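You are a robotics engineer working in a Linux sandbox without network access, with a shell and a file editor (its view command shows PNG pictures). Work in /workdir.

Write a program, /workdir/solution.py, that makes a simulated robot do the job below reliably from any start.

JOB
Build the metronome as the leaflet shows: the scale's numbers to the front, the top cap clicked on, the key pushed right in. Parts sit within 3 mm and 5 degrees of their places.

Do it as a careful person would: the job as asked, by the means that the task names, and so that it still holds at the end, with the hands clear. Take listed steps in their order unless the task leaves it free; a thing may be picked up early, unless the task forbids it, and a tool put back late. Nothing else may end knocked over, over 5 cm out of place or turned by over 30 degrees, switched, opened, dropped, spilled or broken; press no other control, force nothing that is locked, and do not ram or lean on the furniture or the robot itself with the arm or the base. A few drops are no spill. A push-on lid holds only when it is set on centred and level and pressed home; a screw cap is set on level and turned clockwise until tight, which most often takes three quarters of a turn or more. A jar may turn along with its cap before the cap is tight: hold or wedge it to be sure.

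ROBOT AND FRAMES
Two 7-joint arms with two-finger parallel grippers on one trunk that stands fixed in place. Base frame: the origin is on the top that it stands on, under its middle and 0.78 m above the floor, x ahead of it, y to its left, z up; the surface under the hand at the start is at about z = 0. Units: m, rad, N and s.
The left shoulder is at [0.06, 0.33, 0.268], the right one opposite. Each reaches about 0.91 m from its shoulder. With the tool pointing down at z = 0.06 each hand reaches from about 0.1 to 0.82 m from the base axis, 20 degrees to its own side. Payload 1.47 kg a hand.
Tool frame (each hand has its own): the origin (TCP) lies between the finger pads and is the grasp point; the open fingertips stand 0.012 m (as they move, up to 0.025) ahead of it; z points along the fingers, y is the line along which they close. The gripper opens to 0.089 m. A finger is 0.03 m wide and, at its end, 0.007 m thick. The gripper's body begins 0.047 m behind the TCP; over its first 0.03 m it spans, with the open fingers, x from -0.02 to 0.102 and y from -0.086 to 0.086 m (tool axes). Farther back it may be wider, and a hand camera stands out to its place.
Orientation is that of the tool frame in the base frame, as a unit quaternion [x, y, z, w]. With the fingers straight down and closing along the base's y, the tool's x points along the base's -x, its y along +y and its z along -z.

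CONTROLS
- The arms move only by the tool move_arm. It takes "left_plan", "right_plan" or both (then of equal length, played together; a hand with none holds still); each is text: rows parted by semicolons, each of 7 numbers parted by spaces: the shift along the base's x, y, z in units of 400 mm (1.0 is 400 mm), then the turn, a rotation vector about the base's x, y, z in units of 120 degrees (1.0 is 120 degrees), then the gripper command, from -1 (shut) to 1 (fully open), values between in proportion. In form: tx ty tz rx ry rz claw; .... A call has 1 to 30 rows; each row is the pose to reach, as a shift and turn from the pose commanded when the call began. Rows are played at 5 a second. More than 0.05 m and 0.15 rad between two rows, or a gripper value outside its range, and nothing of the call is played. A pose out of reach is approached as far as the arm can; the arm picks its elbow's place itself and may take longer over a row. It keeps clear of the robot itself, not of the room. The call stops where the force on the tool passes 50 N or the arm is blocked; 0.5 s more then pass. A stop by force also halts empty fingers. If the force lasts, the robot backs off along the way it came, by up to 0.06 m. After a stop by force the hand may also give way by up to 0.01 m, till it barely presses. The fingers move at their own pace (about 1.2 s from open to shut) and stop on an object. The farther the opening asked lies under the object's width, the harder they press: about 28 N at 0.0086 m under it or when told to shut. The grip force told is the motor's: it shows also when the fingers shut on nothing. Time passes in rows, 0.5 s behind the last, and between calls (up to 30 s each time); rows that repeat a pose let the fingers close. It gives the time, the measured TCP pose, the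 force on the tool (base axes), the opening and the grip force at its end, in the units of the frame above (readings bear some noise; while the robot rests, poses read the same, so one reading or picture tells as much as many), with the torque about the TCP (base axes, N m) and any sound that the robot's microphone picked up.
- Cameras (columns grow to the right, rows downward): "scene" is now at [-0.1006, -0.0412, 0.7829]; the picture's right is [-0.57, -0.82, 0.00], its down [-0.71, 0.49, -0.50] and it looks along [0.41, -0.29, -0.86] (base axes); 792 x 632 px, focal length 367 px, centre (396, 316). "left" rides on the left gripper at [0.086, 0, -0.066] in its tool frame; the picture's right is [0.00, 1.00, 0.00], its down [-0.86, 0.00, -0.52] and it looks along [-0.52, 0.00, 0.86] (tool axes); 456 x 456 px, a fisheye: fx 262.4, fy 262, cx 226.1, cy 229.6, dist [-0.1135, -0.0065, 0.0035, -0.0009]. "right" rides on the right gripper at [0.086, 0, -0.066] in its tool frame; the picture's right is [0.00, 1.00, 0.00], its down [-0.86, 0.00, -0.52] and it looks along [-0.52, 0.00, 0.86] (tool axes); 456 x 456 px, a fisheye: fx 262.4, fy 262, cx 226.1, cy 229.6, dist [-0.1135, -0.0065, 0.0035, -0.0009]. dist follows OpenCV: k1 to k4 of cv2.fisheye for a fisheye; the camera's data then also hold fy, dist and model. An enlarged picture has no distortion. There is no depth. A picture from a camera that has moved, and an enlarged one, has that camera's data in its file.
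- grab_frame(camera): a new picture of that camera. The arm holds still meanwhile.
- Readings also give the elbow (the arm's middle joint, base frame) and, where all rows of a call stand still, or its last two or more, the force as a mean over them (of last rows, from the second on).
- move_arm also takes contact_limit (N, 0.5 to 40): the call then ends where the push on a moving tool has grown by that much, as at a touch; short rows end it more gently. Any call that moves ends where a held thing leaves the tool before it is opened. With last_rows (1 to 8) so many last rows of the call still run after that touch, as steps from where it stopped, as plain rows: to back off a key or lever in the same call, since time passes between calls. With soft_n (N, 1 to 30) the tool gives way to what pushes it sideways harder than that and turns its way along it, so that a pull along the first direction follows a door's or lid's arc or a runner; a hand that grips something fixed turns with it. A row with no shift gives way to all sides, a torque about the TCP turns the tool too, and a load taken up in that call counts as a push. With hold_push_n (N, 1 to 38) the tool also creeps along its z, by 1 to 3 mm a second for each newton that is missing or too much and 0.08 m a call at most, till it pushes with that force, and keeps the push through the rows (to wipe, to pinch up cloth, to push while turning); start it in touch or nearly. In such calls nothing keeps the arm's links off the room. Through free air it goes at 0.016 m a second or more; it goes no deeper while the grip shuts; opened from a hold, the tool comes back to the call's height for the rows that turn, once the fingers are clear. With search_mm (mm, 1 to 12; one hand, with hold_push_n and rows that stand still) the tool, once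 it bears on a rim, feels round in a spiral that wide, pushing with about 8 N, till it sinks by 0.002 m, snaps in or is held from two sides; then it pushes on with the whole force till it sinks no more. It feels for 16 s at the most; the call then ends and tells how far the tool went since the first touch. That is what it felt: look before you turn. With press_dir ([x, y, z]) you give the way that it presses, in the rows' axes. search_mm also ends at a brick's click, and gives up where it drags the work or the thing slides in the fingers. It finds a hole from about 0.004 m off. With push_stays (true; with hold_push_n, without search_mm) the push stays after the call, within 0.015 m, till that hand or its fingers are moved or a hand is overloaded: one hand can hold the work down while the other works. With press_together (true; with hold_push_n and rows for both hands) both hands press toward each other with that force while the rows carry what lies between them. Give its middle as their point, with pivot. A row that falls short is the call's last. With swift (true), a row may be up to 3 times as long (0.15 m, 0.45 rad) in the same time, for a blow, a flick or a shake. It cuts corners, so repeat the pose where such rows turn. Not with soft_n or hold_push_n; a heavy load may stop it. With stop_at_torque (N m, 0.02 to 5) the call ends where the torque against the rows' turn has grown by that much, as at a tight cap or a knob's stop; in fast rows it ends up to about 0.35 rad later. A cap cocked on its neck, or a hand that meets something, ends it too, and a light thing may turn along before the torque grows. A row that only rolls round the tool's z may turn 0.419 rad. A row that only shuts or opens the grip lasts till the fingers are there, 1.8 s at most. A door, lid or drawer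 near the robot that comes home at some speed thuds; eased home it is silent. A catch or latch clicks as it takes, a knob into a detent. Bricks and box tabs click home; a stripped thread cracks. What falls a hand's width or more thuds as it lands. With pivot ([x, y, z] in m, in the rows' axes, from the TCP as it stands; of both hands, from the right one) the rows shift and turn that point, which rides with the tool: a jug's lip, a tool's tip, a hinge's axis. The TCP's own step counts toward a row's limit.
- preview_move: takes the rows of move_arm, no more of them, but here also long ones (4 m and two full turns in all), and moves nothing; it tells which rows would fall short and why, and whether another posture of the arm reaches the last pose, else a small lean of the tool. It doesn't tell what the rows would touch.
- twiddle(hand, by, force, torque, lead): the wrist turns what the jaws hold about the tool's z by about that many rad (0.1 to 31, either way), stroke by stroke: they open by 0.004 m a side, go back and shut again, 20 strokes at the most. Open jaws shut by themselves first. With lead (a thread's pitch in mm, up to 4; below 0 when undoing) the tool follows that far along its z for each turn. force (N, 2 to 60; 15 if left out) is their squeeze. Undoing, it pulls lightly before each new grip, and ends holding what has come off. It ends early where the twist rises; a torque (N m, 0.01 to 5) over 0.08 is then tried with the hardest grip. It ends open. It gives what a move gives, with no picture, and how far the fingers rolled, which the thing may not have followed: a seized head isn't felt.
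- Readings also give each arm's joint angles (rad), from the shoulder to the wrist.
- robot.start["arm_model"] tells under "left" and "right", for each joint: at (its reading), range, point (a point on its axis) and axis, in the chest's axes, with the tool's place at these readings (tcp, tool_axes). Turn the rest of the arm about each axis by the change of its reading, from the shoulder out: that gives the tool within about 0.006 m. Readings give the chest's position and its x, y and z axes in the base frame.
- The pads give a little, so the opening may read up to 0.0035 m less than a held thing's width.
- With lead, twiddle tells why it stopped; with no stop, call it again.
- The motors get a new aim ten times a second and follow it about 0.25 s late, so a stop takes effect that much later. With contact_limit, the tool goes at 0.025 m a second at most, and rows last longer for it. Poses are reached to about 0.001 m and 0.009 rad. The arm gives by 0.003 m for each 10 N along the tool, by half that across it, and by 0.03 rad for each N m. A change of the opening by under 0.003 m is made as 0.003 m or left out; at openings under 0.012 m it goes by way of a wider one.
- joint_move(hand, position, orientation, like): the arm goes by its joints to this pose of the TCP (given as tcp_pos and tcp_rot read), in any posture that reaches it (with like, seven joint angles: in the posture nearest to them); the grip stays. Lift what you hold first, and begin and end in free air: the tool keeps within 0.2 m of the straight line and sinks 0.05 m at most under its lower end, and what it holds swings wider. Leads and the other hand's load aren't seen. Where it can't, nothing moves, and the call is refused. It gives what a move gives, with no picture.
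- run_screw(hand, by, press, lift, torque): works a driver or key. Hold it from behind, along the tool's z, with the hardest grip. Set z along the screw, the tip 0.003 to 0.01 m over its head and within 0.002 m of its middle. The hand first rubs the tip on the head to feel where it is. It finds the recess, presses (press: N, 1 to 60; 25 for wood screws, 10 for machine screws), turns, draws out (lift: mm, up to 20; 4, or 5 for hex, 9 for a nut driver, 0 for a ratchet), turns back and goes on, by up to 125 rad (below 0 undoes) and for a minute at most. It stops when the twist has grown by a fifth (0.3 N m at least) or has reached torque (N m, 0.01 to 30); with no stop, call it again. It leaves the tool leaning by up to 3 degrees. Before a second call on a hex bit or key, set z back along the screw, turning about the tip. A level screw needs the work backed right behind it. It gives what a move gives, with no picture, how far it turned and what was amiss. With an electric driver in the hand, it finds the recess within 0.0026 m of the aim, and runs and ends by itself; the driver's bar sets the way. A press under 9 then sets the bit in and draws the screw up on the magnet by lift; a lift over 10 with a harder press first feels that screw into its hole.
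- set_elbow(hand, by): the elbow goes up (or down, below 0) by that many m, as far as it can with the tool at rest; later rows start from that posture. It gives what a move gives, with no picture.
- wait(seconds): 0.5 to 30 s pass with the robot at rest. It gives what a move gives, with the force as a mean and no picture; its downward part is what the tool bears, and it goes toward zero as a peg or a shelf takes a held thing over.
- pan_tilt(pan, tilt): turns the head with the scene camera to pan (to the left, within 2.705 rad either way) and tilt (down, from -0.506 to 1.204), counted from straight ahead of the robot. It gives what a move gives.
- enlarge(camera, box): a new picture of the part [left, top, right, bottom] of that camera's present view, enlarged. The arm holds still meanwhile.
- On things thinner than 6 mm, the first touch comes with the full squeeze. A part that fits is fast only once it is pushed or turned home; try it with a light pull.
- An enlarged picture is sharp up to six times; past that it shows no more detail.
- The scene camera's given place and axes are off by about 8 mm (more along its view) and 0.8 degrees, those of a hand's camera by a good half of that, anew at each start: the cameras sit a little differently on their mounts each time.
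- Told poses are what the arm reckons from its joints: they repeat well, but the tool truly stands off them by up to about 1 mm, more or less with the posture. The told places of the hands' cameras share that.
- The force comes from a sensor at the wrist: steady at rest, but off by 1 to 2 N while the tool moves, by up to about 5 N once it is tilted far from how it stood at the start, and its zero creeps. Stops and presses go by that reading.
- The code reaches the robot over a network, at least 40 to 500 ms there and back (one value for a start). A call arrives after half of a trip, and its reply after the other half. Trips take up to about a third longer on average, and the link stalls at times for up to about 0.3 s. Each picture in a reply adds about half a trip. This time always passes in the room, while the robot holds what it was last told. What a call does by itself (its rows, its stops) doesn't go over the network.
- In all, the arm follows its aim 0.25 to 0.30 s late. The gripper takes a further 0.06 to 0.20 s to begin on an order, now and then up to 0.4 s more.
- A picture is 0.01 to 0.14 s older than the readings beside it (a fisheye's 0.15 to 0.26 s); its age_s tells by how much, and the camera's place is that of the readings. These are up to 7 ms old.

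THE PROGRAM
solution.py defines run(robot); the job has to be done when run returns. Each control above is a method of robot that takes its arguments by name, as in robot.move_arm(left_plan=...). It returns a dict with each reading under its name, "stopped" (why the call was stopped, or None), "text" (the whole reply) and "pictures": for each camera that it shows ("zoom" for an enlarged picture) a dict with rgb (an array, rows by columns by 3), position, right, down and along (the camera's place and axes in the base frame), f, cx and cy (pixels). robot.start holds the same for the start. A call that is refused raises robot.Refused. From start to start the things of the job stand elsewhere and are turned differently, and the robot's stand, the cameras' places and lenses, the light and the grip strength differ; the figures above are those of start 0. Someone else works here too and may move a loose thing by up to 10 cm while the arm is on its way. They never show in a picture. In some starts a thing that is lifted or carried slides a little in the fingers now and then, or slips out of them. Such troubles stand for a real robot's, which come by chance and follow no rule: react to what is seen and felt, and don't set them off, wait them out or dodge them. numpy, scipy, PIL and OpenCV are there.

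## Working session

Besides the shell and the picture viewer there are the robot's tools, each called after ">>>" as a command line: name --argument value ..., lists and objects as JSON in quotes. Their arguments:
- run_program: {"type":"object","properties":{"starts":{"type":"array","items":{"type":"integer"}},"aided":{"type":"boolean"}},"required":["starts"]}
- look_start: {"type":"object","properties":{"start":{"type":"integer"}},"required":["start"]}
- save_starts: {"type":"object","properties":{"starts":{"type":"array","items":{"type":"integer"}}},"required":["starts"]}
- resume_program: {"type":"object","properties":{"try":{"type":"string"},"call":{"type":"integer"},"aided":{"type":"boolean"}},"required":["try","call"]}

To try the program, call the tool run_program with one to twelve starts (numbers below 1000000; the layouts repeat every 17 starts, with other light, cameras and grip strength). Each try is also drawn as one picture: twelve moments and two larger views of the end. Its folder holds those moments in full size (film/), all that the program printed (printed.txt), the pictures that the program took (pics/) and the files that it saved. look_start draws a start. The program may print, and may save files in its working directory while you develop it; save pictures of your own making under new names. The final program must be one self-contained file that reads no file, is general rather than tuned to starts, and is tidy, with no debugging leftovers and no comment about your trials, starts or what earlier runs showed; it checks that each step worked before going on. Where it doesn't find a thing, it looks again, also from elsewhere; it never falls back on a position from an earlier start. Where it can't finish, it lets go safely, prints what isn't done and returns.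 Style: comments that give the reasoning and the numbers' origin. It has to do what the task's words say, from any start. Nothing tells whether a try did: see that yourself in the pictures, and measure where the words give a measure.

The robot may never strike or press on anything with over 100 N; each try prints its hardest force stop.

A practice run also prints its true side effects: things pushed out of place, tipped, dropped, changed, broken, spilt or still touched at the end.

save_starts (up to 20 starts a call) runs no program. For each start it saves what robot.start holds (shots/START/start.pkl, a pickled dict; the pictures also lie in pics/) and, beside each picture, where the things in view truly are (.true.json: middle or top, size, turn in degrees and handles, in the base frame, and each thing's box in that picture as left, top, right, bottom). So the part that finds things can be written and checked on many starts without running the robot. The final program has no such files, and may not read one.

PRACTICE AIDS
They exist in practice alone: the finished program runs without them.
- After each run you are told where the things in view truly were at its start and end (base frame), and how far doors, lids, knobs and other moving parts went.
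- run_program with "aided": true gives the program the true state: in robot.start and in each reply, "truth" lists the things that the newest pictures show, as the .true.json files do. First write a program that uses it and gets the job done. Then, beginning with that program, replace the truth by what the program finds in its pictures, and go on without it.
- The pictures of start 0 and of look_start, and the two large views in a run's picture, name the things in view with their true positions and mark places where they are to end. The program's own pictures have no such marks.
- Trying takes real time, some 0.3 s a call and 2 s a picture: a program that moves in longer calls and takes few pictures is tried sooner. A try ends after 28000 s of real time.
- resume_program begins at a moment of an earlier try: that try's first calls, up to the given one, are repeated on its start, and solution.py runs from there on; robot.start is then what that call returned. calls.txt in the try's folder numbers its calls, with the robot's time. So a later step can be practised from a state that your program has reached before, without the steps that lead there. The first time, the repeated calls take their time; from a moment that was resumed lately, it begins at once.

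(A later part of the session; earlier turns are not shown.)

View /tmp/m.png

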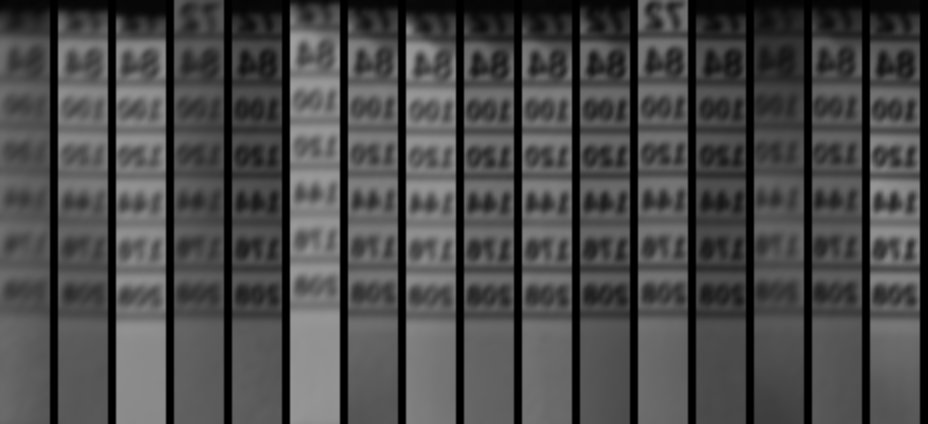

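View /workdir/start0/pics/000_scene.png

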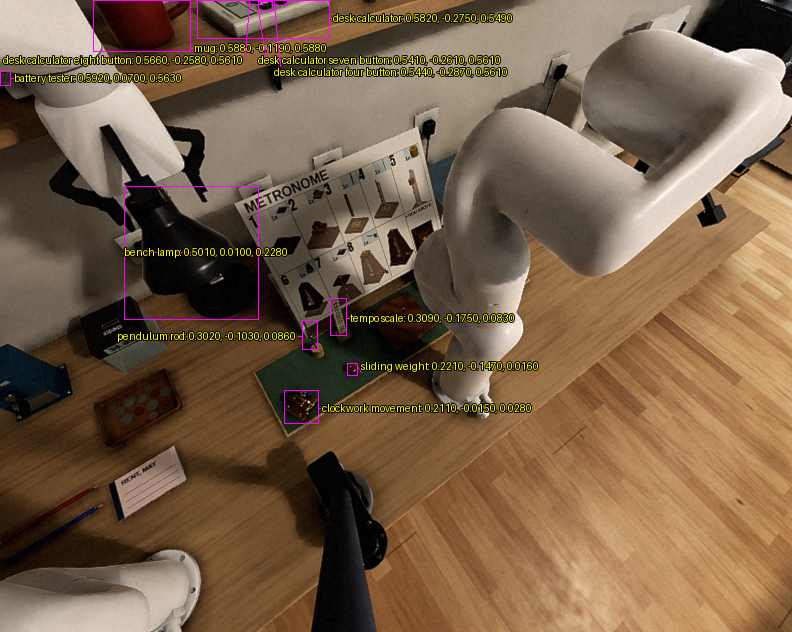

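```bash
cd /workdir; wc -l src/*; cat src/a_geom.py src/b_arm.py src/c_shape.py src/d_parts.py
```

```text
  102 src/a_geom.py
  108 src/b_arm.py
  103 src/c_shape.py
  254 src/d_parts.py
  253 src/e_vision.py
   54 src/f_camera.py
  273 src/g_bench.py
  220 src/h_eyes.py
  353 src/j_job.py
 1720 total
"""Builds the metronome in the leaflet's order with the right arm.

Every part is described by its edges. The hand camera is first calibrated on
the plinth; after that a part is found by fitting its edges to pictures, is
looked at again in the fingers, and is steered onto its seat by what one and
the same picture shows of both. It is lowered under a force limit, and its
place is measured once more after the hand has let go.

Poses are 4 x 4 matrices in the base frame; units are m, rad and N.
"""
from functools import lru_cache

import cv2
import numpy as np
from scipy.optimize import least_squares
from scipy.spatial import ConvexHull
from scipy.spatial.transform import Rotation

MM = 0.001
DEG = np.pi / 180
inv = np.linalg.inv
norm = np.linalg.norm


class Trouble(Exception):
    """A step did not go as it should; it may be tried again."""


# ------------------------------------------------------------------ geometry

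def shift(x=0.0, y=0.0, z=0.0):
    pose = np.eye(4)
    pose[:3, 3] = x, y, z
    return pose


def turn(x=0.0, y=0.0, z=0.0):
    """The pose that turns by the rotation vector (x, y, z)."""
    pose = np.eye(4)
    pose[:3, :3] = cv2.Rodrigues(np.array([x, y, z], float))[0]
    return pose


def turn_about(point, yaw):
    return shift(*point) @ turn(z=yaw) @ shift(*-point)


def nudge(six):
    """The pose for three shifts and three turns."""
    pose = turn(*six[3:])
    pose[:3, 3] = six[:3]
    return pose


def place_of(pose):
    return pose[:3, 3].copy()


def turn_of(pose):
    return Rotation.from_matrix(pose[:3, :3]).as_rotvec()


def moved_to(pose, place):
    pose = pose.copy()
    pose[:3, 3] = place
    return pose


def at_height(pose, z):
    return moved_to(pose, (pose[0, 3], pose[1, 3], z))


def apply(pose, points):
    return np.asarray(points) @ pose[:3, :3].T + pose[:3, 3]


def unit(vectors):
    return vectors / np.maximum(norm(vectors, axis=-1, keepdims=True), 1e-12)


def wrap(angle, period=2 * np.pi, middle=0.0):
    """The angle, changed by whole periods to lie nearest to middle."""
    return (angle - middle + period / 2) % period - period / 2 + middle


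def yaw_of(pose):
    """Heading of the x axis, read off the y axis, which a lean leaves level."""
    side = np.sign(pose[2, 2])
    return np.arctan2(-side * pose[0, 1], side * pose[1, 1])


def tilt_of(pose):
    return np.arccos(np.clip(pose[2, 2], -1, 1))


def hand_pose(place, yaw, lean=0.0):
    """Fingers down, with the camera on the side that yaw points to.

    A lean above zero tips the fingers toward the camera's side, so that the
    camera looks more steeply down.
    """
    return shift(*place) @ turn(z=yaw) @ turn(x=np.pi) @ turn(y=lean)


# ----------------------------------------------------------------------- arm

FULL_OPENING = 0.089
ROW_SHIFT, ROW_TURN = 0.4, 120 * DEG        # the units of a row


def finger_reach(opening):
    """How far the fingertips stand ahead of the TCP at this opening.

    The fingers swing on 55 mm links, which stand straight at an opening of
    18 mm: that gives the stated 12 mm when open and 25 mm at the most.
    """
    return np.sqrt(0.055 ** 2 - (opening / 2 - 0.009) ** 2) - 0.030


def rows_between(start, goal, step=0.035, swing=0.0):
    """Evenly spaced poses up to goal. swing tells about how far the yaw changes."""
    swing = wrap(yaw_of(goal) - yaw_of(start), middle=swing)
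    tip = turn_of(inv(turn(z=swing) @ start) @ goal)
    way = place_of(goal) - place_of(start)
    # A row may turn by 0.15 rad at the most.
    count = int(np.ceil(max(norm(way) / step, (abs(swing) + norm(tip)) / 0.14, 1)))
    return [moved_to(turn(z=swing * share) @ start @ turn(*tip * share),
                     place_of(start) + way * share)
            for share in np.arange(1, count + 1) / count]


class Arm:
    """One arm: turns absolute poses into rows and keeps the last readings."""

    def __init__(self, robot, side):
        self.robot, self.side = robot, side
        self.model = robot.start["arm_model"][side]
        self.heard = ""
        self.read(robot.start)
        self.aim = self.pose
        self.asked = FULL_OPENING

    def read(self, reply):
        self.reply = reply
        self.heard += reply.get("heard") or ""
        self.pose = shift(*reply[self.side + "_tcp_pos"])
        self.pose[:3, :3] = Rotation.from_quat(reply[self.side + "_tcp_rot"]).as_matrix()
        self.force = np.array(reply[self.side + "_force"])
        self.opening = reply[self.side + "_opening"]
        self.joints = np.array(reply[self.side + "_joint angles"])

    def wound_yaw(self):
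        """The hand's yaw, counted on past a half turn as the wrist is wound.

        With the last joint at zero the camera faces away from the shoulder.
        """
        outward = place_of(self.pose) - self.model["point"][0]
        middle = np.arctan2(outward[1], outward[0]) + self.model["axis"][6][2] * self.joints[6]
        return wrap(yaw_of(self.aim), middle=middle)

    def play(self, poses, **options):
        """Plays the poses as rows. Returns why they stopped, or None."""
        poses = list(poses)
        while poses:
            rows, last = [], None
            while poses and len(rows) < 30:
                spin = turn_of(poses[0] @ inv(self.aim))
                if norm(spin) > 2.9:        # a rotation vector flips at a half turn
                    break
                last = poses.pop(0)
                step = place_of(last) - place_of(self.aim)
                row = [*step / ROW_SHIFT, *spin / ROW_TURN, 2 * self.asked / FULL_OPENING - 1]
                rows.append(" ".join("%.6f" % number for number in row))
            try:
                self.read(self.robot.move_arm(**{self.side + "_plan": "; ".join(rows)}, **options))
            except self.robot.Refused as refusal:
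                return "refused: %s" % refusal
            # Well past the stated accuracy and the arm's give under the present force.
            slack = 5 * MM + 0.6 * MM * norm(self.force)
            short = ("out of reach" in self.reply["text"]
                     or norm(place_of(last) - place_of(self.pose)) > slack)
            if "lies on the row's line" in (self.reply["stopped"] or ""):
                way = unit(place_of(last) - place_of(self.aim))
                self.aim = shift(*way * (way @ (place_of(self.pose) - place_of(last)))) @ last
                return self.reply["stopped"]
            if self.reply["stopped"] or short:
                self.aim = self.pose
                return self.reply["stopped"] or "fell short"
            self.aim = last
        return None

    def move(self, goal, step=0.035, rest=0, **options):
        """Goes straight to goal and stays there for rest rows."""
        return self.play(rows_between(self.aim, goal, step) + [goal] * rest, **options)

    def trim(self):
        """In free air, takes the aim half way to the measured pose.

        Rows count from the robot's own aim, which a stop changes by an untold mm or two.
        """
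        off = inv(self.aim) @ self.pose
        self.aim = self.aim @ nudge(np.r_[place_of(off), turn_of(off)] / 2)

    def set_opening(self, opening):
        """Sets the opening that the next rows ask for."""
        self.asked = min(opening, FULL_OPENING)

    def grip(self, opening):
        self.set_opening(opening)
        return self.play([self.aim] * 3)


# -------------------------------------------------------------------- shapes

def rectangle(xs, ys, z):
    return [(xs[0], ys[0], z), (xs[1], ys[0], z), (xs[1], ys[1], z), (xs[0], ys[1], z)]


class Shape:
    """A thing's edges, as points with tangents, and the solids that hide them.

    It is built in mm and kept in m.
    """

    def __init__(self, spacing=2.0):
        self.spacing = spacing
        self.edges, self.barrels, self.solids, self.bounds = [], [], [], []
        self.corners = np.zeros((0, 3))

    def line(self, start, end):
        start, end = np.array(start, float), np.array(end, float)
        # A long edge errs as a whole, so it must not outweigh the short ones by much.
        count = int(np.clip(norm(end - start) / self.spacing, 8, 22))
        points = np.linspace(start, end, count + 2)[1:-1]
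        self.edges.append(np.c_[points * MM, np.tile(unit(end - start), (len(points), 1))])
        return self

    def loop(self, corners):
        for index, corner in enumerate(corners):
            self.line(corners[index - 1], corner)
        return self

    def circle(self, centre, radius, axis):
        first = unit(np.cross(axis, np.roll(axis, 1)))
        angles = np.linspace(0, 2 * np.pi, max(int(7 * radius / self.spacing), 20), endpoint=False)
        spokes = np.outer(np.cos(angles), first) + np.outer(np.sin(angles), np.cross(axis, first))
        return np.c_[(centre + radius * spokes) * MM, np.cross(axis, spokes)]

    def ring(self, centre, radius):
        self.edges.append(self.circle(centre, radius, (0, 0, 1)))
        return self

    def solid(self, corners):
        corners = np.array(corners) * MM
        self.corners = np.vstack([self.corners, corners])
        self.bounds.append((corners.min(axis=0), corners.max(axis=0)))
        self.solids.append(np.unique(ConvexHull(corners).equations.round(7), axis=0))
        return self

    def frustum(self, foot, top, with_foot=False):
        for low, high in zip(foot, top):
            self.line(low, high)
        if with_foot:
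            self.loop(foot)
        return self.loop(top).solid(foot + top)

    def block(self, xs, ys, zs, with_foot=False):
        return self.frustum(rectangle(xs, ys, zs[0]), rectangle(xs, ys, zs[1]), with_foot)

    def screen(self, xs, ys, zs):
        """A block that only hides."""
        return self.solid(rectangle(xs, ys, zs[0]) + rectangle(xs, ys, zs[1]))

    def barrel(self, start, end, radius):
        """A cylinder; its two outlines depend on where it is seen from."""
        axis = self.line(start, end).edges.pop()
        self.barrels.append((axis, radius * MM))
        rims = [self.circle(centre, radius, axis[0, 3:])[:, :3] for centre in (start, end)]
        return self.solid(np.vstack(rims) / MM)

    def hides(self, points, eye):
        """Which points a solid hides from the eye (both in the shape's frame)."""
        hidden = np.zeros(len(points), bool)
        for planes in self.solids:
            # The solid is shrunk a little, so that it does not hide its own edges.
            outside = points @ planes[:, :3].T + planes[:, 3] + 0.15 * MM
            rate = (eye - points) @ planes[:, :3].T + 1e-12
            crossing = -outside / rate
            enter = np.where(rate < 0, crossing, 0).max(axis=1)
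            leave = np.where(rate > 0, crossing, 1).min(axis=1)
            hidden |= np.maximum(enter, 0) < np.minimum(leave, 1)
        return hidden

    def outline(self, eye):
        """The edge points that the eye sees, each with its tangent."""
        edges = list(self.edges)
        for axis, radius in self.barrels:
            aside = np.c_[radius * unit(np.cross(axis[:, 3:], eye - axis[:, :3])), 0 * axis[:, 3:]]
            edges += [axis + aside, axis - aside]
        edges = np.vstack(edges)
        return edges[~self.hides(edges[:, :3], eye)]

    def points(self):
        edges = self.edges + [axis for axis, _ in self.barrels]
        return np.vstack([self.corners] + [edge[:, :3] for edge in edges])

    def gap(self, points, enough):
        """How far the nearest of the points is from the shape, up to enough."""
        for planes, (low, high) in zip(self.solids, self.bounds):
            near = points[((points > low - enough) & (points < high + enough)).all(axis=1)]
            if len(near):
                enough = min(enough, (planes[:, :3] @ near.T + planes[:, 3:]).max(axis=0).min())
        return enough


# The kit's measures, in mm, come from calibrated close-ups of the parts. Each
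# part's frame has its origin under its middle (the key's on its axis) and is
# turned as in the finished metronome: x to the back, y to the left, z up. The
# board's frame is the plinth's, on top of the mat.

def plinth_shape():
    shape = Shape(3.0).block((-59.8, 59.8), (-59.8, 59.8), (0.5, 15.9), with_foot=True)
    for y in (-1, 1):
        shape.ring((14, 16 * y, 30), 1.7).barrel((14, 16 * y, 16), (14, 16 * y, 28), 3)
        for x in (-1, 1):
            shape.loop(rectangle((39 * x, 45 * x), (39 * y, 45 * y), 21))
            shape.screen((39 * x, 45 * x), (39 * y, 45 * y), (16, 21))
    for x in (-83.5, 83.5):                 # the mat's borders beside the plinth
        shape.line((x, -110, 0), (x, 110, 0))
    return shape


def movement_shape():
    shape = Shape().block((-26, 26), (-24, 24), (0, 13.9))
    shape.block((-10, 6), (-24, 24), (14, 27.9)).block((-10, 6), (-12.9, 12.9), (28, 39.9))
    shape.loop(rectangle((-4.5, 0.4), (-9.6, 9.6), 40))
    shape.ring((16, -16, 13.9), 3.5).ring((16, 16, 13.9), 3.5)
    shape.ring((-18, 0, 39.7), 6).ring((-18, 0, 39.7), 2.6)
    return shape.barrel((-18, 0, 14), (-18, 0, 39.5), 6)


def scale_shape():
    return Shape().block((-1.9, 1.9), (-8.9, 8.9), (0.1, 149.9), with_foot=True)


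def rod_shape():
    shape = Shape(1.0).barrel((0, 0, 0), (0, 0, 85), 2.2).barrel((0, 0, 89), (0, 0, 153), 2.2)
    shape.barrel((0, 0, 85), (0, 0, 89), 5).ring((0, 0, 85.1), 5).ring((0, 0, 89), 5)
    return shape.ring((0, 0, 155), 1).ring((0, 0, 2), 2.2)


def weight_shape():
    shape = Shape().barrel((0, 0, 0), (0, 0, 16), 10.4)
    return shape.ring((0, 0, 16), 10.3).ring((0, 0, 15.9), 2.9).ring((0, 0, 0), 10.3)


def case_shape():
    foot, top = rectangle((-54, 54), (-54, 54), 0), rectangle((-37.3, 11.3), (-24, 24), 184)
    shape = Shape(4.0).frustum(foot, top, with_foot=True)
    shape.loop(rectangle((-31.3, 5.3), (-18.1, 18.1), 184))
    shape.loop([(-50.8, 42.2, 36), (-50.8, -42.2, 36), (-38.1, -19.3, 176), (-38.1, 19.3, 176)])
    return shape.loop([(-11, -49.2, 30), (3, -49.2, 30), (3, -51.4, 16), (-11, -51.4, 16)])


def cap_shape():
    shape = Shape().block((-26, 26), (-25.7, 25.7), (3.6, 10.2), with_foot=True)
    shape.screen((-17, 17), (-17, 17), (0, 3.6))
    return shape.ring((0, 0, 24.5), 8.7).barrel((0, 0, 20), (0, 0, 24.5), 8.7)


def key_shape():
    shape = Shape().block((-1.8, 1.8), (-36, -19), (-11.8, 11.8), with_foot=True)
    return shape.barrel((0, -19, 0), (0, 34, 0), 2.5).line((-1, 36, 0), (1, 36, 0))


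def fittings_shape():
    """What is fixed on the board besides the plinth: the parts' holders."""
    shape = Shape().screen((36, 58), (118.6, 150.6), (0, 20))
    shape.barrel((41, 204, 0), (41, 204, 31), 11)
    for x in (-54.3, -41.7):
        for y in (-295.5, -267.5):
            shape.screen((x - 3, x + 3), (y - 3, y + 3), (0, 15))
    return shape


def surroundings_shape():
    """Where the hand may not go, in the board's frame."""
    # The leaflet leans back from just behind the board.
    shape = Shape().solid(rectangle((90, 300), (-215, 215), -8) + rectangle((90, 300), (-215, 215), 48)
                          + rectangle((280, 300), (-215, 215), 305))
    # Other gear stands behind the board, under a shelf.
    shape.screen((125, 500), (-700, 700), (-8, 125)).screen((235, 500), (-700, 700), (-8, 800))
    # The left hand watches from high off the board's left end.
    shape.screen((-130, 80), (470, 800), (400, 800))
    # A lamp's shade hangs over the board's left end.
    return shape.barrel((131, 320, 295), (131, 320, 460), 78)


def hand_shape(opening):
    """What the gripper hides of a picture, in the tool's frame."""
    shape = Shape().screen((-30, 30), (-70, 70), (-100, -43))
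    half, tip = opening / 2 / MM, finger_reach(opening) / MM
    for side in (-1, 1):
        inner = side * (half - 0.8)
        shape.screen((-16, 16), (inner, side * (half + 8)), (tip - 20, tip + 1))
        shape.screen((-16, 16), (inner, side * (half + 14)), (tip - 45, tip - 6))
        shape.screen((-16, 16), (inner, side * (half + 40)), (-50, tip - 36))
    return shape


@lru_cache(maxsize=64)
def hand_skin(opening):
    """Points on the hand's surface, in the tool's frame, for keeping it clear."""
    half, tip = opening / 2 / MM, finger_reach(opening) / MM
    boxes = [((-26, 26), (-60, 60), (-80, -47), 7),         # body
             ((-37, 37), (-63, 63), (-150, -80), 8),
             ((-58, -33), (-18, 18), (-125, -75), 8),       # cable socket
             ((70, 103), (-17, 17), (-86, -48), 7),         # camera
             ((37, 80), (-6, 6), (-120, -75), 8)]           # its bracket
    for side in (-1, 1):
        boxes += [((-15, 15), (side * half, side * (half + 7)), (tip - 10, tip), 4),
                  ((-15, 15), (side * half, side * (half + 12)), (tip - 36, tip - 10), 5),
                  ((-16, 16), (side * half, side * (half + 24)), (tip - 55, tip - 36), 7),
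                  ((-16, 16), (side * half, side * (half + 43)), (-77, tip - 55), 7)]
    points = [[(42 * np.cos(angle), 42 * np.sin(angle), z)  # wrist
               for angle in np.arange(0, 360, 20) * DEG for z in range(-290, -150, 15)]]
    for *spans, spacing in boxes:
        axes = [np.linspace(a, b, int(np.ceil(abs(b - a) / spacing)) + 1) for a, b in spans]
        grid = np.stack(np.meshgrid(*axes), axis=-1).reshape(-1, 3)
        points.append(grid[(grid[:, :, None] == np.array(spans)).any(axis=(1, 2))])
    return np.vstack(points) * MM


class Grip:
    """A way to hold a part: the tool's pose in its frame, and the width there.

    The fingertips reach to the point tips, with their middle aside of it by
    slide along the tool's x. They open by spare more than the width, and enough
    for a thin part to lean. Lengths in mm, angles in degrees.
    """

    def __init__(self, tips, width, yaw, lean, slide, spare):
        self.width, self.kind = width * MM, (tips, lean, slide)
        self.opening = max(width + spare, 22) * MM
        self.makeshift = spare < 8          # only for getting a part out of a tight spot
        self.pose = (hand_pose(np.array(tips) * MM, yaw * DEG, lean * DEG)
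                     @ shift(x=slide * MM, z=-finger_reach(self.width)))


def grips_at(tips, width, yaws, leans=(0,), slides=(0,), spare=8):
    return [Grip(tips, width, yaw, lean, slide, spare)
            for lean in leans for slide in slides for yaw in yaws]


def spins(count):
    return [turn(z=2 * np.pi * index / count) for index in range(count)]


class Part:
    """One part of the kit and what is known of where it is. Lengths in mm.

    base: the part that it goes on; seat: its place in that part's frame.
    way, depth: the direction in which it goes in, and how far from the mouth.
    nose: its point that meets the mouth first; hover: how far off it is lined up, and how turned.
    grips: the ways to hold it, the surest first.
    play: how its pose may differ from the seat (three shifts, three turns).
    twins: the turns that leave it looking the same.
    look_alikes: the yaws that only a close look tells apart.
    holder: its place on the board, if it comes in a holder.
    sides: the two yaws from which it is checked.
    """

    def __init__(self, name, shape, base=None, seat=(0, 0, 0), depth=0, grips=(),
                 hover=(0, 0, 10, 0), way=(0, 0, -1), nose=(0, 0, 0),
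                 play=(1.5, 1.5, 0.3, 0.2, 0.2, 1), twins=1, look_alikes=(0,), holder=None,
                 holder_depth=0, sides=(-115, 120)):
        self.name, self.shape, self.base = name, shape, base
        self.seat = shift(*np.array(seat) * MM)
        self.way, self.depth = np.array(way), depth * MM
        self.nose, self.hover = np.array(nose) * MM, shift(*np.array(hover[:3]) * MM) @ turn(z=hover[3] * DEG)
        self.slim = name in ("scale", "rod", "weight")      # measured from the side as well
        self.grips, self.play, self.twins, self.sides = grips, play, spins(twins), sides
        for index, grip in enumerate(grips):
            grip.rank = np.log1p(sum(other.kind != grip.kind for other in grips[:index]))
        self.look_alikes = [turn(z=yaw * DEG) for yaw in look_alikes]
        self.holder, self.holder_depth = holder and shift(*np.array(holder) * MM), holder_depth * MM
        self.middle = (shape.corners.min(axis=0) + shape.corners.max(axis=0)) / 2
        self.size = np.ptp(shape.corners, axis=0).max()
        self.pose = None
        self.fitted, self.tries, self.presses = base is None, 0, 0

    def goal(self, short=0.0):
        """Its pose when it is that far short of its seat."""
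        return self.base.pose @ self.seat @ shift(*-short * self.way)

    def ideal(self):
        """Its pose on the plinth, if no seat under it had any play."""
        return self.base.ideal() @ self.seat if self.base else self.pose

    def corners(self):
        return apply(self.pose, self.shape.corners)

    def off_centre(self):
        """How far its middle is to the back and to the left of the ideal."""
        return (apply(inv(self.ideal()) @ self.pose, self.middle) - self.middle)[:2]

    def left_to_go(self):
        return (self.nose - apply(inv(self.goal()) @ self.pose, self.nose)) @ self.way

    def misfit(self, point):
        """How far the part is off its seat: the distance at a point of it, and the angle."""
        off = inv(self.goal()) @ self.pose
        return norm(apply(off, point) - point), min(norm(turn_of(off @ twin)) for twin in self.twins)

    def at_seat(self):
        """Whether it is past the mouth of its seat, so that it only needs pressing or setting right."""
        distance, angle = self.misfit(self.nose)
        return distance < np.clip(self.depth - 4 * MM, 3 * MM, 12 * MM) and angle < 10 * DEG

    def in_place(self):
        """The job's 3 mm and 5 degrees, less the error of measuring them."""
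        distance, angle = self.misfit(self.nose if self.name == "rod" else self.middle)
        if self.name == "key":              # its hole holds it sideways
            distance = self.left_to_go()
        return distance < 2.6 * MM and angle < 4.5 * DEG


def make_kit():
    """The parts in the leaflet's order."""
    plinth = Part("plinth", plinth_shape())
    movement = Part(
        "movement", movement_shape(), plinth, seat=(-2, 0, 16), depth=14, nose=(16, 0, 0),
        grips=grips_at((-2, 0, 9), 48, (0, 180), (-6, 6, -15, 15, -25, 25))
        + grips_at((-9, 0, 20), 30, (-90, 90), (0, -6, -12, 12))
        + grips_at((-2, 0, 31), 26, (0, 180), (0, -6, 6), (0, -7, 7))
        + grips_at((0, 0, 6), 52, (-90, 90), (0, -6, -12, 12), (0, -9, 9)))
    scale = Part(
        "scale", scale_shape(), movement, seat=(-2, 0, 28), depth=12, holder=(47, 134.5, 0), holder_depth=20,
        play=(1.5, 1.5, 0.3, 2, 2, 2), hover=(0, 0, 22, -45),
        grips=grips_at((0, 0, 112), 4, (-90, 90), spare=28) + grips_at((0, 0, 125), 18, (0,), slides=(9,)))
    rod = Part(
        "rod", rod_shape(), movement, seat=(-18, 0, 14), depth=26, holder=(41.5, 204.6, 0), holder_depth=31,
        play=(0.8, 0.8, 0.3, 2, 2, 0), twins=24, hover=(0, 22, 10, 0),
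        grips=grips_at((0, 0, 114), 4.5, (0,), slides=(-7, -10)))
    weight = Part(
        "weight", weight_shape(), rod, seat=(0, 0, 89), depth=66, twins=24,
        hover=(0, 0, 25, 0),
        grips=grips_at((0, 0, 8), 21, (0,), (0, 8, 16), (-7,))
        + grips_at((0, 0, 10), 21, (0,), (0, -15, 15, -30, 30), (0, -7, 7))
        + grips_at((0, 0, 12.3), 21, (0,), spare=3.5))
    case = Part(
        "case", case_shape(), plinth, seat=(0, 0, 16), depth=5, hover=(0, 0, 183, 0),
        play=(2, 2, 0.3, 0.2, 0.2, 2),
        grips=grips_at((-7, 0, 163), 55, (0, 180), (0, -10, 10)))
    cap = Part(
        "cap", cap_shape(), case, seat=(-13, 0, 181), depth=3, hover=(0, 0, 25, 0),
        twins=2, look_alikes=(0, 90),
        grips=grips_at((0, 0, 13), 18, range(-180, 180, 15))
        + grips_at((0, 0, 17), 18, range(-180, 180, 15), (-20, 20)))
    key = Part(
        "key", key_shape(), plinth, seat=(-4.2, -43, 39), depth=16, holder=(-48.6, -290.6, 14),
        way=(0, 1, 0), nose=(0, 36, 0), hover=(0, -40, 0, 0), play=(1.5, 3, 0.5, 1, 5, 2),
        sides=(-70, -130), grips=grips_at((0, -25, 1), 4, (90,), (45,)))
    return [plinth, movement, scale, rod, weight, case, cap, key]


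BOARD_TOP = 8 * MM
```

```bash
cd /workdir; cat src/e_vision.py src/f_camera.py
```

```text
# -------------------------------------------------------------------- vision

def camera_pose(picture):
    pose = shift(*picture["position"])
    axes = np.array([picture["right"], picture["down"], picture["along"]]).T
    pose[:3, :3] = Rotation.from_matrix(axes).as_matrix()
    return pose


def sample(image, pixels):
    pixels = pixels.astype(np.float32)
    return cv2.remap(image, pixels[..., 0], pixels[..., 1], cv2.INTER_LINEAR,
                     borderMode=cv2.BORDER_REPLICATE)


class View:
    """An enlarged picture, with the tool's pose and the camera's mount on it."""

    def __init__(self, picture, tool, mount, arms):
        self.rgb, self.focal = picture["rgb"], picture["f"]
        self.centre = np.array([picture["cx"], picture["cy"]]) - 0.5
        self.tool, self.mount = tool, mount
        self.from_side = len(arms) > 1
        self.hands = [(hand_shape(arm.opening), arm.pose) for arm in arms]
        # The root brings edges in the shade up to those in the light.
        self.image = cv2.GaussianBlur(np.sqrt((self.rgb.astype(np.float32) + 4) / 259), (0, 0), 0.8)

    @property
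    def camera(self):
        return self.tool @ self.mount

    def project(self, points):
        local = apply(inv(self.camera), points)
        return self.focal * local[..., :2] / np.maximum(local[..., 2:], 1e-6) + self.centre

    def shows(self, points, screens=()):
        pixels = self.project(points)
        shown = ((pixels > 4) & (pixels < np.array(self.rgb.shape[1::-1]) - 5)).all(axis=1)
        for shape, pose in [*self.hands, *screens]:
            back = inv(pose)
            shown[shown] = ~shape.hides(apply(back, points[shown]), place_of(back @ self.camera))
        return shown

    def edges(self, shape, pose, screens=()):
        """The shape's edge points that this picture would show."""
        edges = shape.outline(place_of(inv(pose) @ self.camera))
        return edges[self.shows(apply(pose, edges[:, :3]), screens)]

    def match(self, shape, pose, reach, screens=()):
        """Seeks an edge in the picture within reach of each seen edge point."""
        edges = self.edges(shape, pose, screens)
        return Matches(self, edges, pose, reach) if len(edges) > 3 else None


class Matches:
    """For edge points of a shape, the lines in a picture that they belong on."""

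    def __init__(self, view, edges, pose, reach):
        self.view, self.points = view, edges[:, :3]
        pixels = view.project(apply(pose, self.points))
        along = unit(view.project(apply(pose, self.points + 0.1 * MM * edges[:, 3:])) - pixels)
        self.normals = along[:, ::-1] * (1, -1)
        depth = apply(inv(view.camera) @ pose, self.points)[:, 2]
        self.pixel = depth / view.focal                 # a pixel's size at each point
        span = np.maximum(reach / self.pixel, 2.0)[:, None]
        steps = np.arange(-np.ceil(span.max()) - 2, np.ceil(span.max()) + 3)
        across = pixels[:, None] + steps[None, :, None] * self.normals[:, None]
        # Averaging along the edge takes out the grain.
        strips = [sample(view.image, across + side * along[:, None])
                  for side in np.linspace(-3, 3, 5)]
        slope = norm(np.gradient(np.mean(strips, axis=0), axis=1), axis=2)
        before, here, after = slope[:, :-2], slope[:, 1:-1], slope[:, 2:]
        steps = steps[1:-1]
        peaks = (here >= before) & (here > after) & (np.abs(steps) <= span)
        best = (peaks * here * np.exp(-(steps / span) ** 2)).argmax(axis=1)
        pick = np.arange(len(best)), best
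        bend = np.maximum(2 * here[pick] - before[pick] - after[pick], 1e-9)
        offset = steps[best] + np.clip((after[pick] - before[pick]) / (2 * bend), -0.5, 0.5)
        self.targets = pixels + offset[:, None] * self.normals
        # An edge counts as far as it stands out from the grain and runs the right way.
        strength = (peaks * here)[pick] ** 2
        lengthwise = (norm(strips[-1] - strips[0], axis=2)[:, 1:-1][pick] / 6) ** 2
        self.trust = strength / (strength + 8 * lengthwise + 0.008 ** 2)

    def misses(self, pose):
        """How far each point lies off its line, in m at the thing."""
        pixels = self.view.project(apply(pose, self.points))
        return ((pixels - self.targets) * self.normals).sum(axis=1) * self.pixel


def fit(arrange, spreads, start, reaches=(3, 2, 1.2, 0.8, 0.8)):
    """Finds the numbers that lay shapes on the edges in pictures.

    arrange(numbers) gives a list of (view, shape, pose, screens). spreads tells
    how far from zero each number is expected, and reaches how far edges are
    sought in each round, in mm; start is the first guess, in spreads. Returns the
    numbers and the share of the edge points that lie on an edge in the end.
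    """
    scaled = start

    def misses(scaled):
        return np.concatenate([found.misses(item[2]) for found, item
                               in zip(matches, arrange(scaled * spreads)) if found])

    for reach in reaches:
        matches = [view.match(shape, pose, reach * MM, screens)
                   for view, shape, pose, screens in arrange(scaled * spreads)]
        if not any(matches):
            return scaled * spreads, 0.0
        trust = np.concatenate([found.trust for found in matches if found])
        # An edge is known to half a pixel, and its bevel adds a fifth of a mm.
        noise = np.hypot(np.concatenate([found.pixel for found in matches if found]) / 2, 0.2 * MM)
        miss = misses(scaled)
        slopes = np.stack([(misses(scaled + step) - miss) / 0.01
                           for step in 0.01 * np.eye(len(scaled))], axis=1)
        change = np.zeros(len(scaled))
        for _ in range(4):
            scale = np.maximum(noise, reach * MM / 3)
            weights = trust / (1 + ((miss + slopes @ change) / scale) ** 2)
            # Neighbours on an edge err alike: about ten count as one.
            weighted = slopes.T * weights / (10 * scale ** 2)
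            change = -np.linalg.solve(weighted @ slopes + np.eye(len(scaled)),
                                      weighted @ miss + scaled)
        scaled = scaled + change
    return scaled * spreads, np.mean(trust * np.exp(-(misses(scaled) / (2.5 * noise)) ** 2))


def directions(image):
    """For each pixel, which way an edge runs there and how clearly.

    A direction is given by its doubled angle, which is the same for light on
    dark and dark on light.
    """
    dy, dx = np.gradient(image, axis=(0, 1))
    doubled = np.dstack([(dy * dy - dx * dx).sum(axis=2), (-2 * dx * dy).sum(axis=2)])
    return doubled / ((dx * dx + dy * dy).sum(axis=2, keepdims=True) + 0.02 ** 2)


def doubled(tangents):
    angle = 2 * np.arctan2(tangents[..., 1], tangents[..., 0])
    return np.stack([np.cos(angle), np.sin(angle)], axis=-1)


def guesses(views, shape, pose, spreads, screens, about, count):
    """The likeliest of many random changes to a pose, in spreads.

    The best of a first lot, judged on blurred pictures, are scattered once more.
    """
    seen = [(view, view.edges(shape, pose, screens)) for view in views[:2] if count]
    seen = [(view, edges[::len(edges) // 120 + 1]) for view, edges in seen if len(edges)]
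    if not seen:
        return []

    def placed(points, changes):
        turns = Rotation.from_rotvec((changes * spreads)[:, 3:]).as_matrix()
        points = apply(inv(about) @ pose, points) @ turns.transpose(0, 2, 1)
        return apply(about, points + (changes * spreads)[:, None, :3])

    def ranked(changes, blur):
        score = 0
        for view, edges in seen:
            pixels = view.project(placed(edges[:, :3], changes))
            tangents = view.project(placed(edges[:, :3] + MM * edges[:, 3:], changes)) - pixels
            width = max(blur * view.focal / norm(place_of(about) - place_of(view.camera)), 1.0)
            field = sample(cv2.GaussianBlur(directions(view.image), (0, 0), width), pixels)
            score = score + (field * doubled(tangents)).sum(axis=(1, 2))
        return changes[np.argsort(-score)]

    chance = np.random.default_rng(0)
    changes = ranked(chance.normal(0, 1.3, (2500, 6)), 1.3 * MM)[:100]
    changes = ranked(np.repeat(changes, 15, axis=0) + chance.normal(0, 0.2, (1500, 6)), 0.7 * MM)
    points, chosen = placed(seen[0][1][:, :3], changes), []
    while len(changes) and len(chosen) < count:
        chosen.append(changes[0])
        apart = np.abs(points - points[0]).max(axis=(1, 2)) > 3 * MM
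        changes, points = changes[apart], points[apart]
    return chosen


def fit_pose(views, shape, pose, spreads, screens=(), about=None, tries=0):
    """Refines a pose, from itself and from so many tries further off.

    spreads are three shifts (mm) and three turns (degrees) in the frame about, by
    default the shape's own. Returns the pose and its share of edges found.
    """
    about = pose if about is None else about
    within = inv(about) @ pose
    spreads = np.array(spreads) * np.repeat([MM, DEG], 3)

    def arrange(numbers):
        there = about @ nudge(numbers[:6]) @ within
        return [(view, shape, shift(*numbers[6:] * view.from_side) @ there, screens) for view in views]

    starts = [np.zeros(6)] + guesses(views, shape, pose, spreads, screens, about, tries)
    if any(view.from_side for view in views):
        # The two arms agree to about a mm, so the left camera may show it shifted by that.
        spreads, starts = np.r_[spreads, [0.8 * MM] * 3], np.pad(starts, ((0, 0), (0, 3)))
    # Of two fits that are about as good, the nearer one is the likelier.
    numbers, share = max((fit(arrange, spreads, start) for start in starts),
                         key=lambda result: result[1] - 0.01 * norm(result[0] / (spreads + 1e-9)))
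    return about @ nudge(numbers[:6]) @ within, share


def sweep(view, shape, middle, half_size, yaws, count):
    """The likeliest poses of an upright shape in a level area around middle.

    The picture is laid flat at each height where the shape has level edges.
    There the edges look the same wherever the shape stands, so that one
    correlation tries all places.
    """
    cell = max(1.2 * norm(place_of(view.camera) - middle) / view.focal, 0.7 * MM)
    margin = int(norm(shape.points()[:, :2], axis=1).max() / cell) + 3
    xs, ys = (np.arange(-int(half / cell) - margin, int(half / cell) + margin + 1) * cell
              for half in half_size)
    grid = np.stack(np.meshgrid(xs, ys, 0.0), axis=-1).reshape(-1, 3) + middle
    fields = {}

    def field(height):
        if height not in fields:
            pixels = view.project(grid + (0, 0, height)).reshape(len(ys), len(xs), 2)
            inside = ((pixels > 1) & (pixels < np.array(view.rgb.shape[1::-1]) - 2)).all(axis=2)
            fields[height] = directions(sample(view.image, pixels)) * inside[..., None]
        return fields[height]

    found = []
    for yaw in yaws:
        edges = shape.outline(apply(turn(z=-yaw), place_of(view.camera) - middle))
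        edges = edges[np.abs(edges[:, 5]) < 0.01]
        cells = np.round(apply(turn(z=yaw), edges[:, :3])[:, :2] / cell).astype(int) + margin
        angles = doubled(apply(turn(z=yaw), edges[:, 3:]))
        heights = edges[:, 2].round(3)
        score = 0
        for height in np.unique(heights):
            on = heights == height
            stamp = np.zeros((2 * margin + 1, 2 * margin + 1, 2), np.float32)
            np.add.at(stamp, (cells[on, 1], cells[on, 0]), angles[on])
            score = score + cv2.matchTemplate(field(height), stamp, cv2.TM_CCORR) / len(edges)
        score = cv2.GaussianBlur(score, (0, 0), 0.7)
        rows, columns = np.nonzero(score == cv2.dilate(score, np.ones((9, 9))))
        for index in np.argsort(-score[rows, columns])[:count]:
            row, column = rows[index], columns[index]
            place = middle + np.array([xs[column + margin], ys[row + margin], 0])
            found.append((score[row, column], shift(*place) @ turn(z=yaw)))
    poses = []
    for _, pose in sorted(found, key=lambda item: -item[0]):
        if all(norm(place_of(pose) - place_of(other)) > 4 * MM
               or abs(wrap(yaw_of(pose) - yaw_of(other))) > 20 * DEG for other in poses):
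            poses.append(pose)
            if len(poses) == count:
                break
    return poses


class Camera:
    """The camera on a hand. The other hand may be in its view, too."""

    def __init__(self, robot, arm, *other):
        self.robot, self.arm, self.arms = robot, arm, (arm, *other)
        self.lens = robot.start["pictures"][arm.side]
        self.told_mount = inv(arm.pose) @ camera_pose(self.lens)
        self.mount = self.told_mount

    def look(self, points, margin=0.0):
        """An enlarged picture that holds the points, with a margin round them."""
        lens = self.lens
        local = apply(inv(self.arm.pose @ self.mount), points)
        angle = np.minimum(np.arccos(unit(local)[:, 2]), 1.1)
        radius = angle * np.polyval([*lens["dist"][::-1], 1], angle ** 2)
        pixels = lens["f"] * radius[:, None] * unit(local[:, :2]) + (lens["cx"], lens["cy"])
        size = np.array(lens["rgb"].shape[1::-1])
        extra = lens["f"] * margin / norm(local, axis=1).mean()
        low, high = pixels.min(axis=0) - extra, pixels.max(axis=0) + extra
        # No smaller than a sixth, past which nothing is gained, and off the fisheye's rim.
        middle = np.clip((low + high) / 2, size / 7, size * 6 / 7)
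        low = np.maximum(np.minimum(low, middle - size / 12), size / 20)
        high = np.minimum(np.maximum(high, middle + size / 12), size * 19 / 20)
        box = [int(round(number)) for number in (*low, *high)]
        picture = self.robot.enlarge(camera=self.arm.side, box=box)["pictures"]["zoom"]
        # The picture's data give the tool's pose more finely than the readings do.
        tool = camera_pose(picture) @ inv(self.told_mount)
        return View(picture, tool, self.mount, self.arms)

    def calibrate(self, sightings, points):
        """Finds the mount with which all sightings of one fixed thing agree.

        Each sighting is a view and the pose at which it showed the thing.
        Returns the thing's true pose and the worst view's miss in pixels.
        """
        targets = [view.project(apply(pose, points)) for view, pose in sightings]
        first, mount = sightings[0][1], self.mount
        level = shift(first[0, 3], first[1, 3], BOARD_TOP) @ turn(z=yaw_of(first))
        # The mount's stated error; the thing is level on the board as far as the arm is true.
        spreads = np.array([4 * MM] * 3 + [0.5 * DEG] * 3 + [20 * MM, 20 * MM, 0.4 * MM]
                           + [0.15 * DEG, 0.15 * DEG, 3 * DEG])

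        def misses(scaled):
            numbers, parts = scaled * spreads, []
            for (view, _), target in zip(sightings, targets):
                view.mount = self.mount = mount @ nudge(numbers[:6])
                parts.append(view.project(apply(level @ nudge(numbers[6:]), points)) - target)
            return np.array(parts)

        scaled = least_squares(lambda scaled: np.r_[misses(scaled).ravel(), scaled],
                               np.zeros(12), loss="soft_l1").x
        return level @ nudge((scaled * spreads)[6:]), norm(misses(scaled), axis=2).mean(axis=1).max()
```

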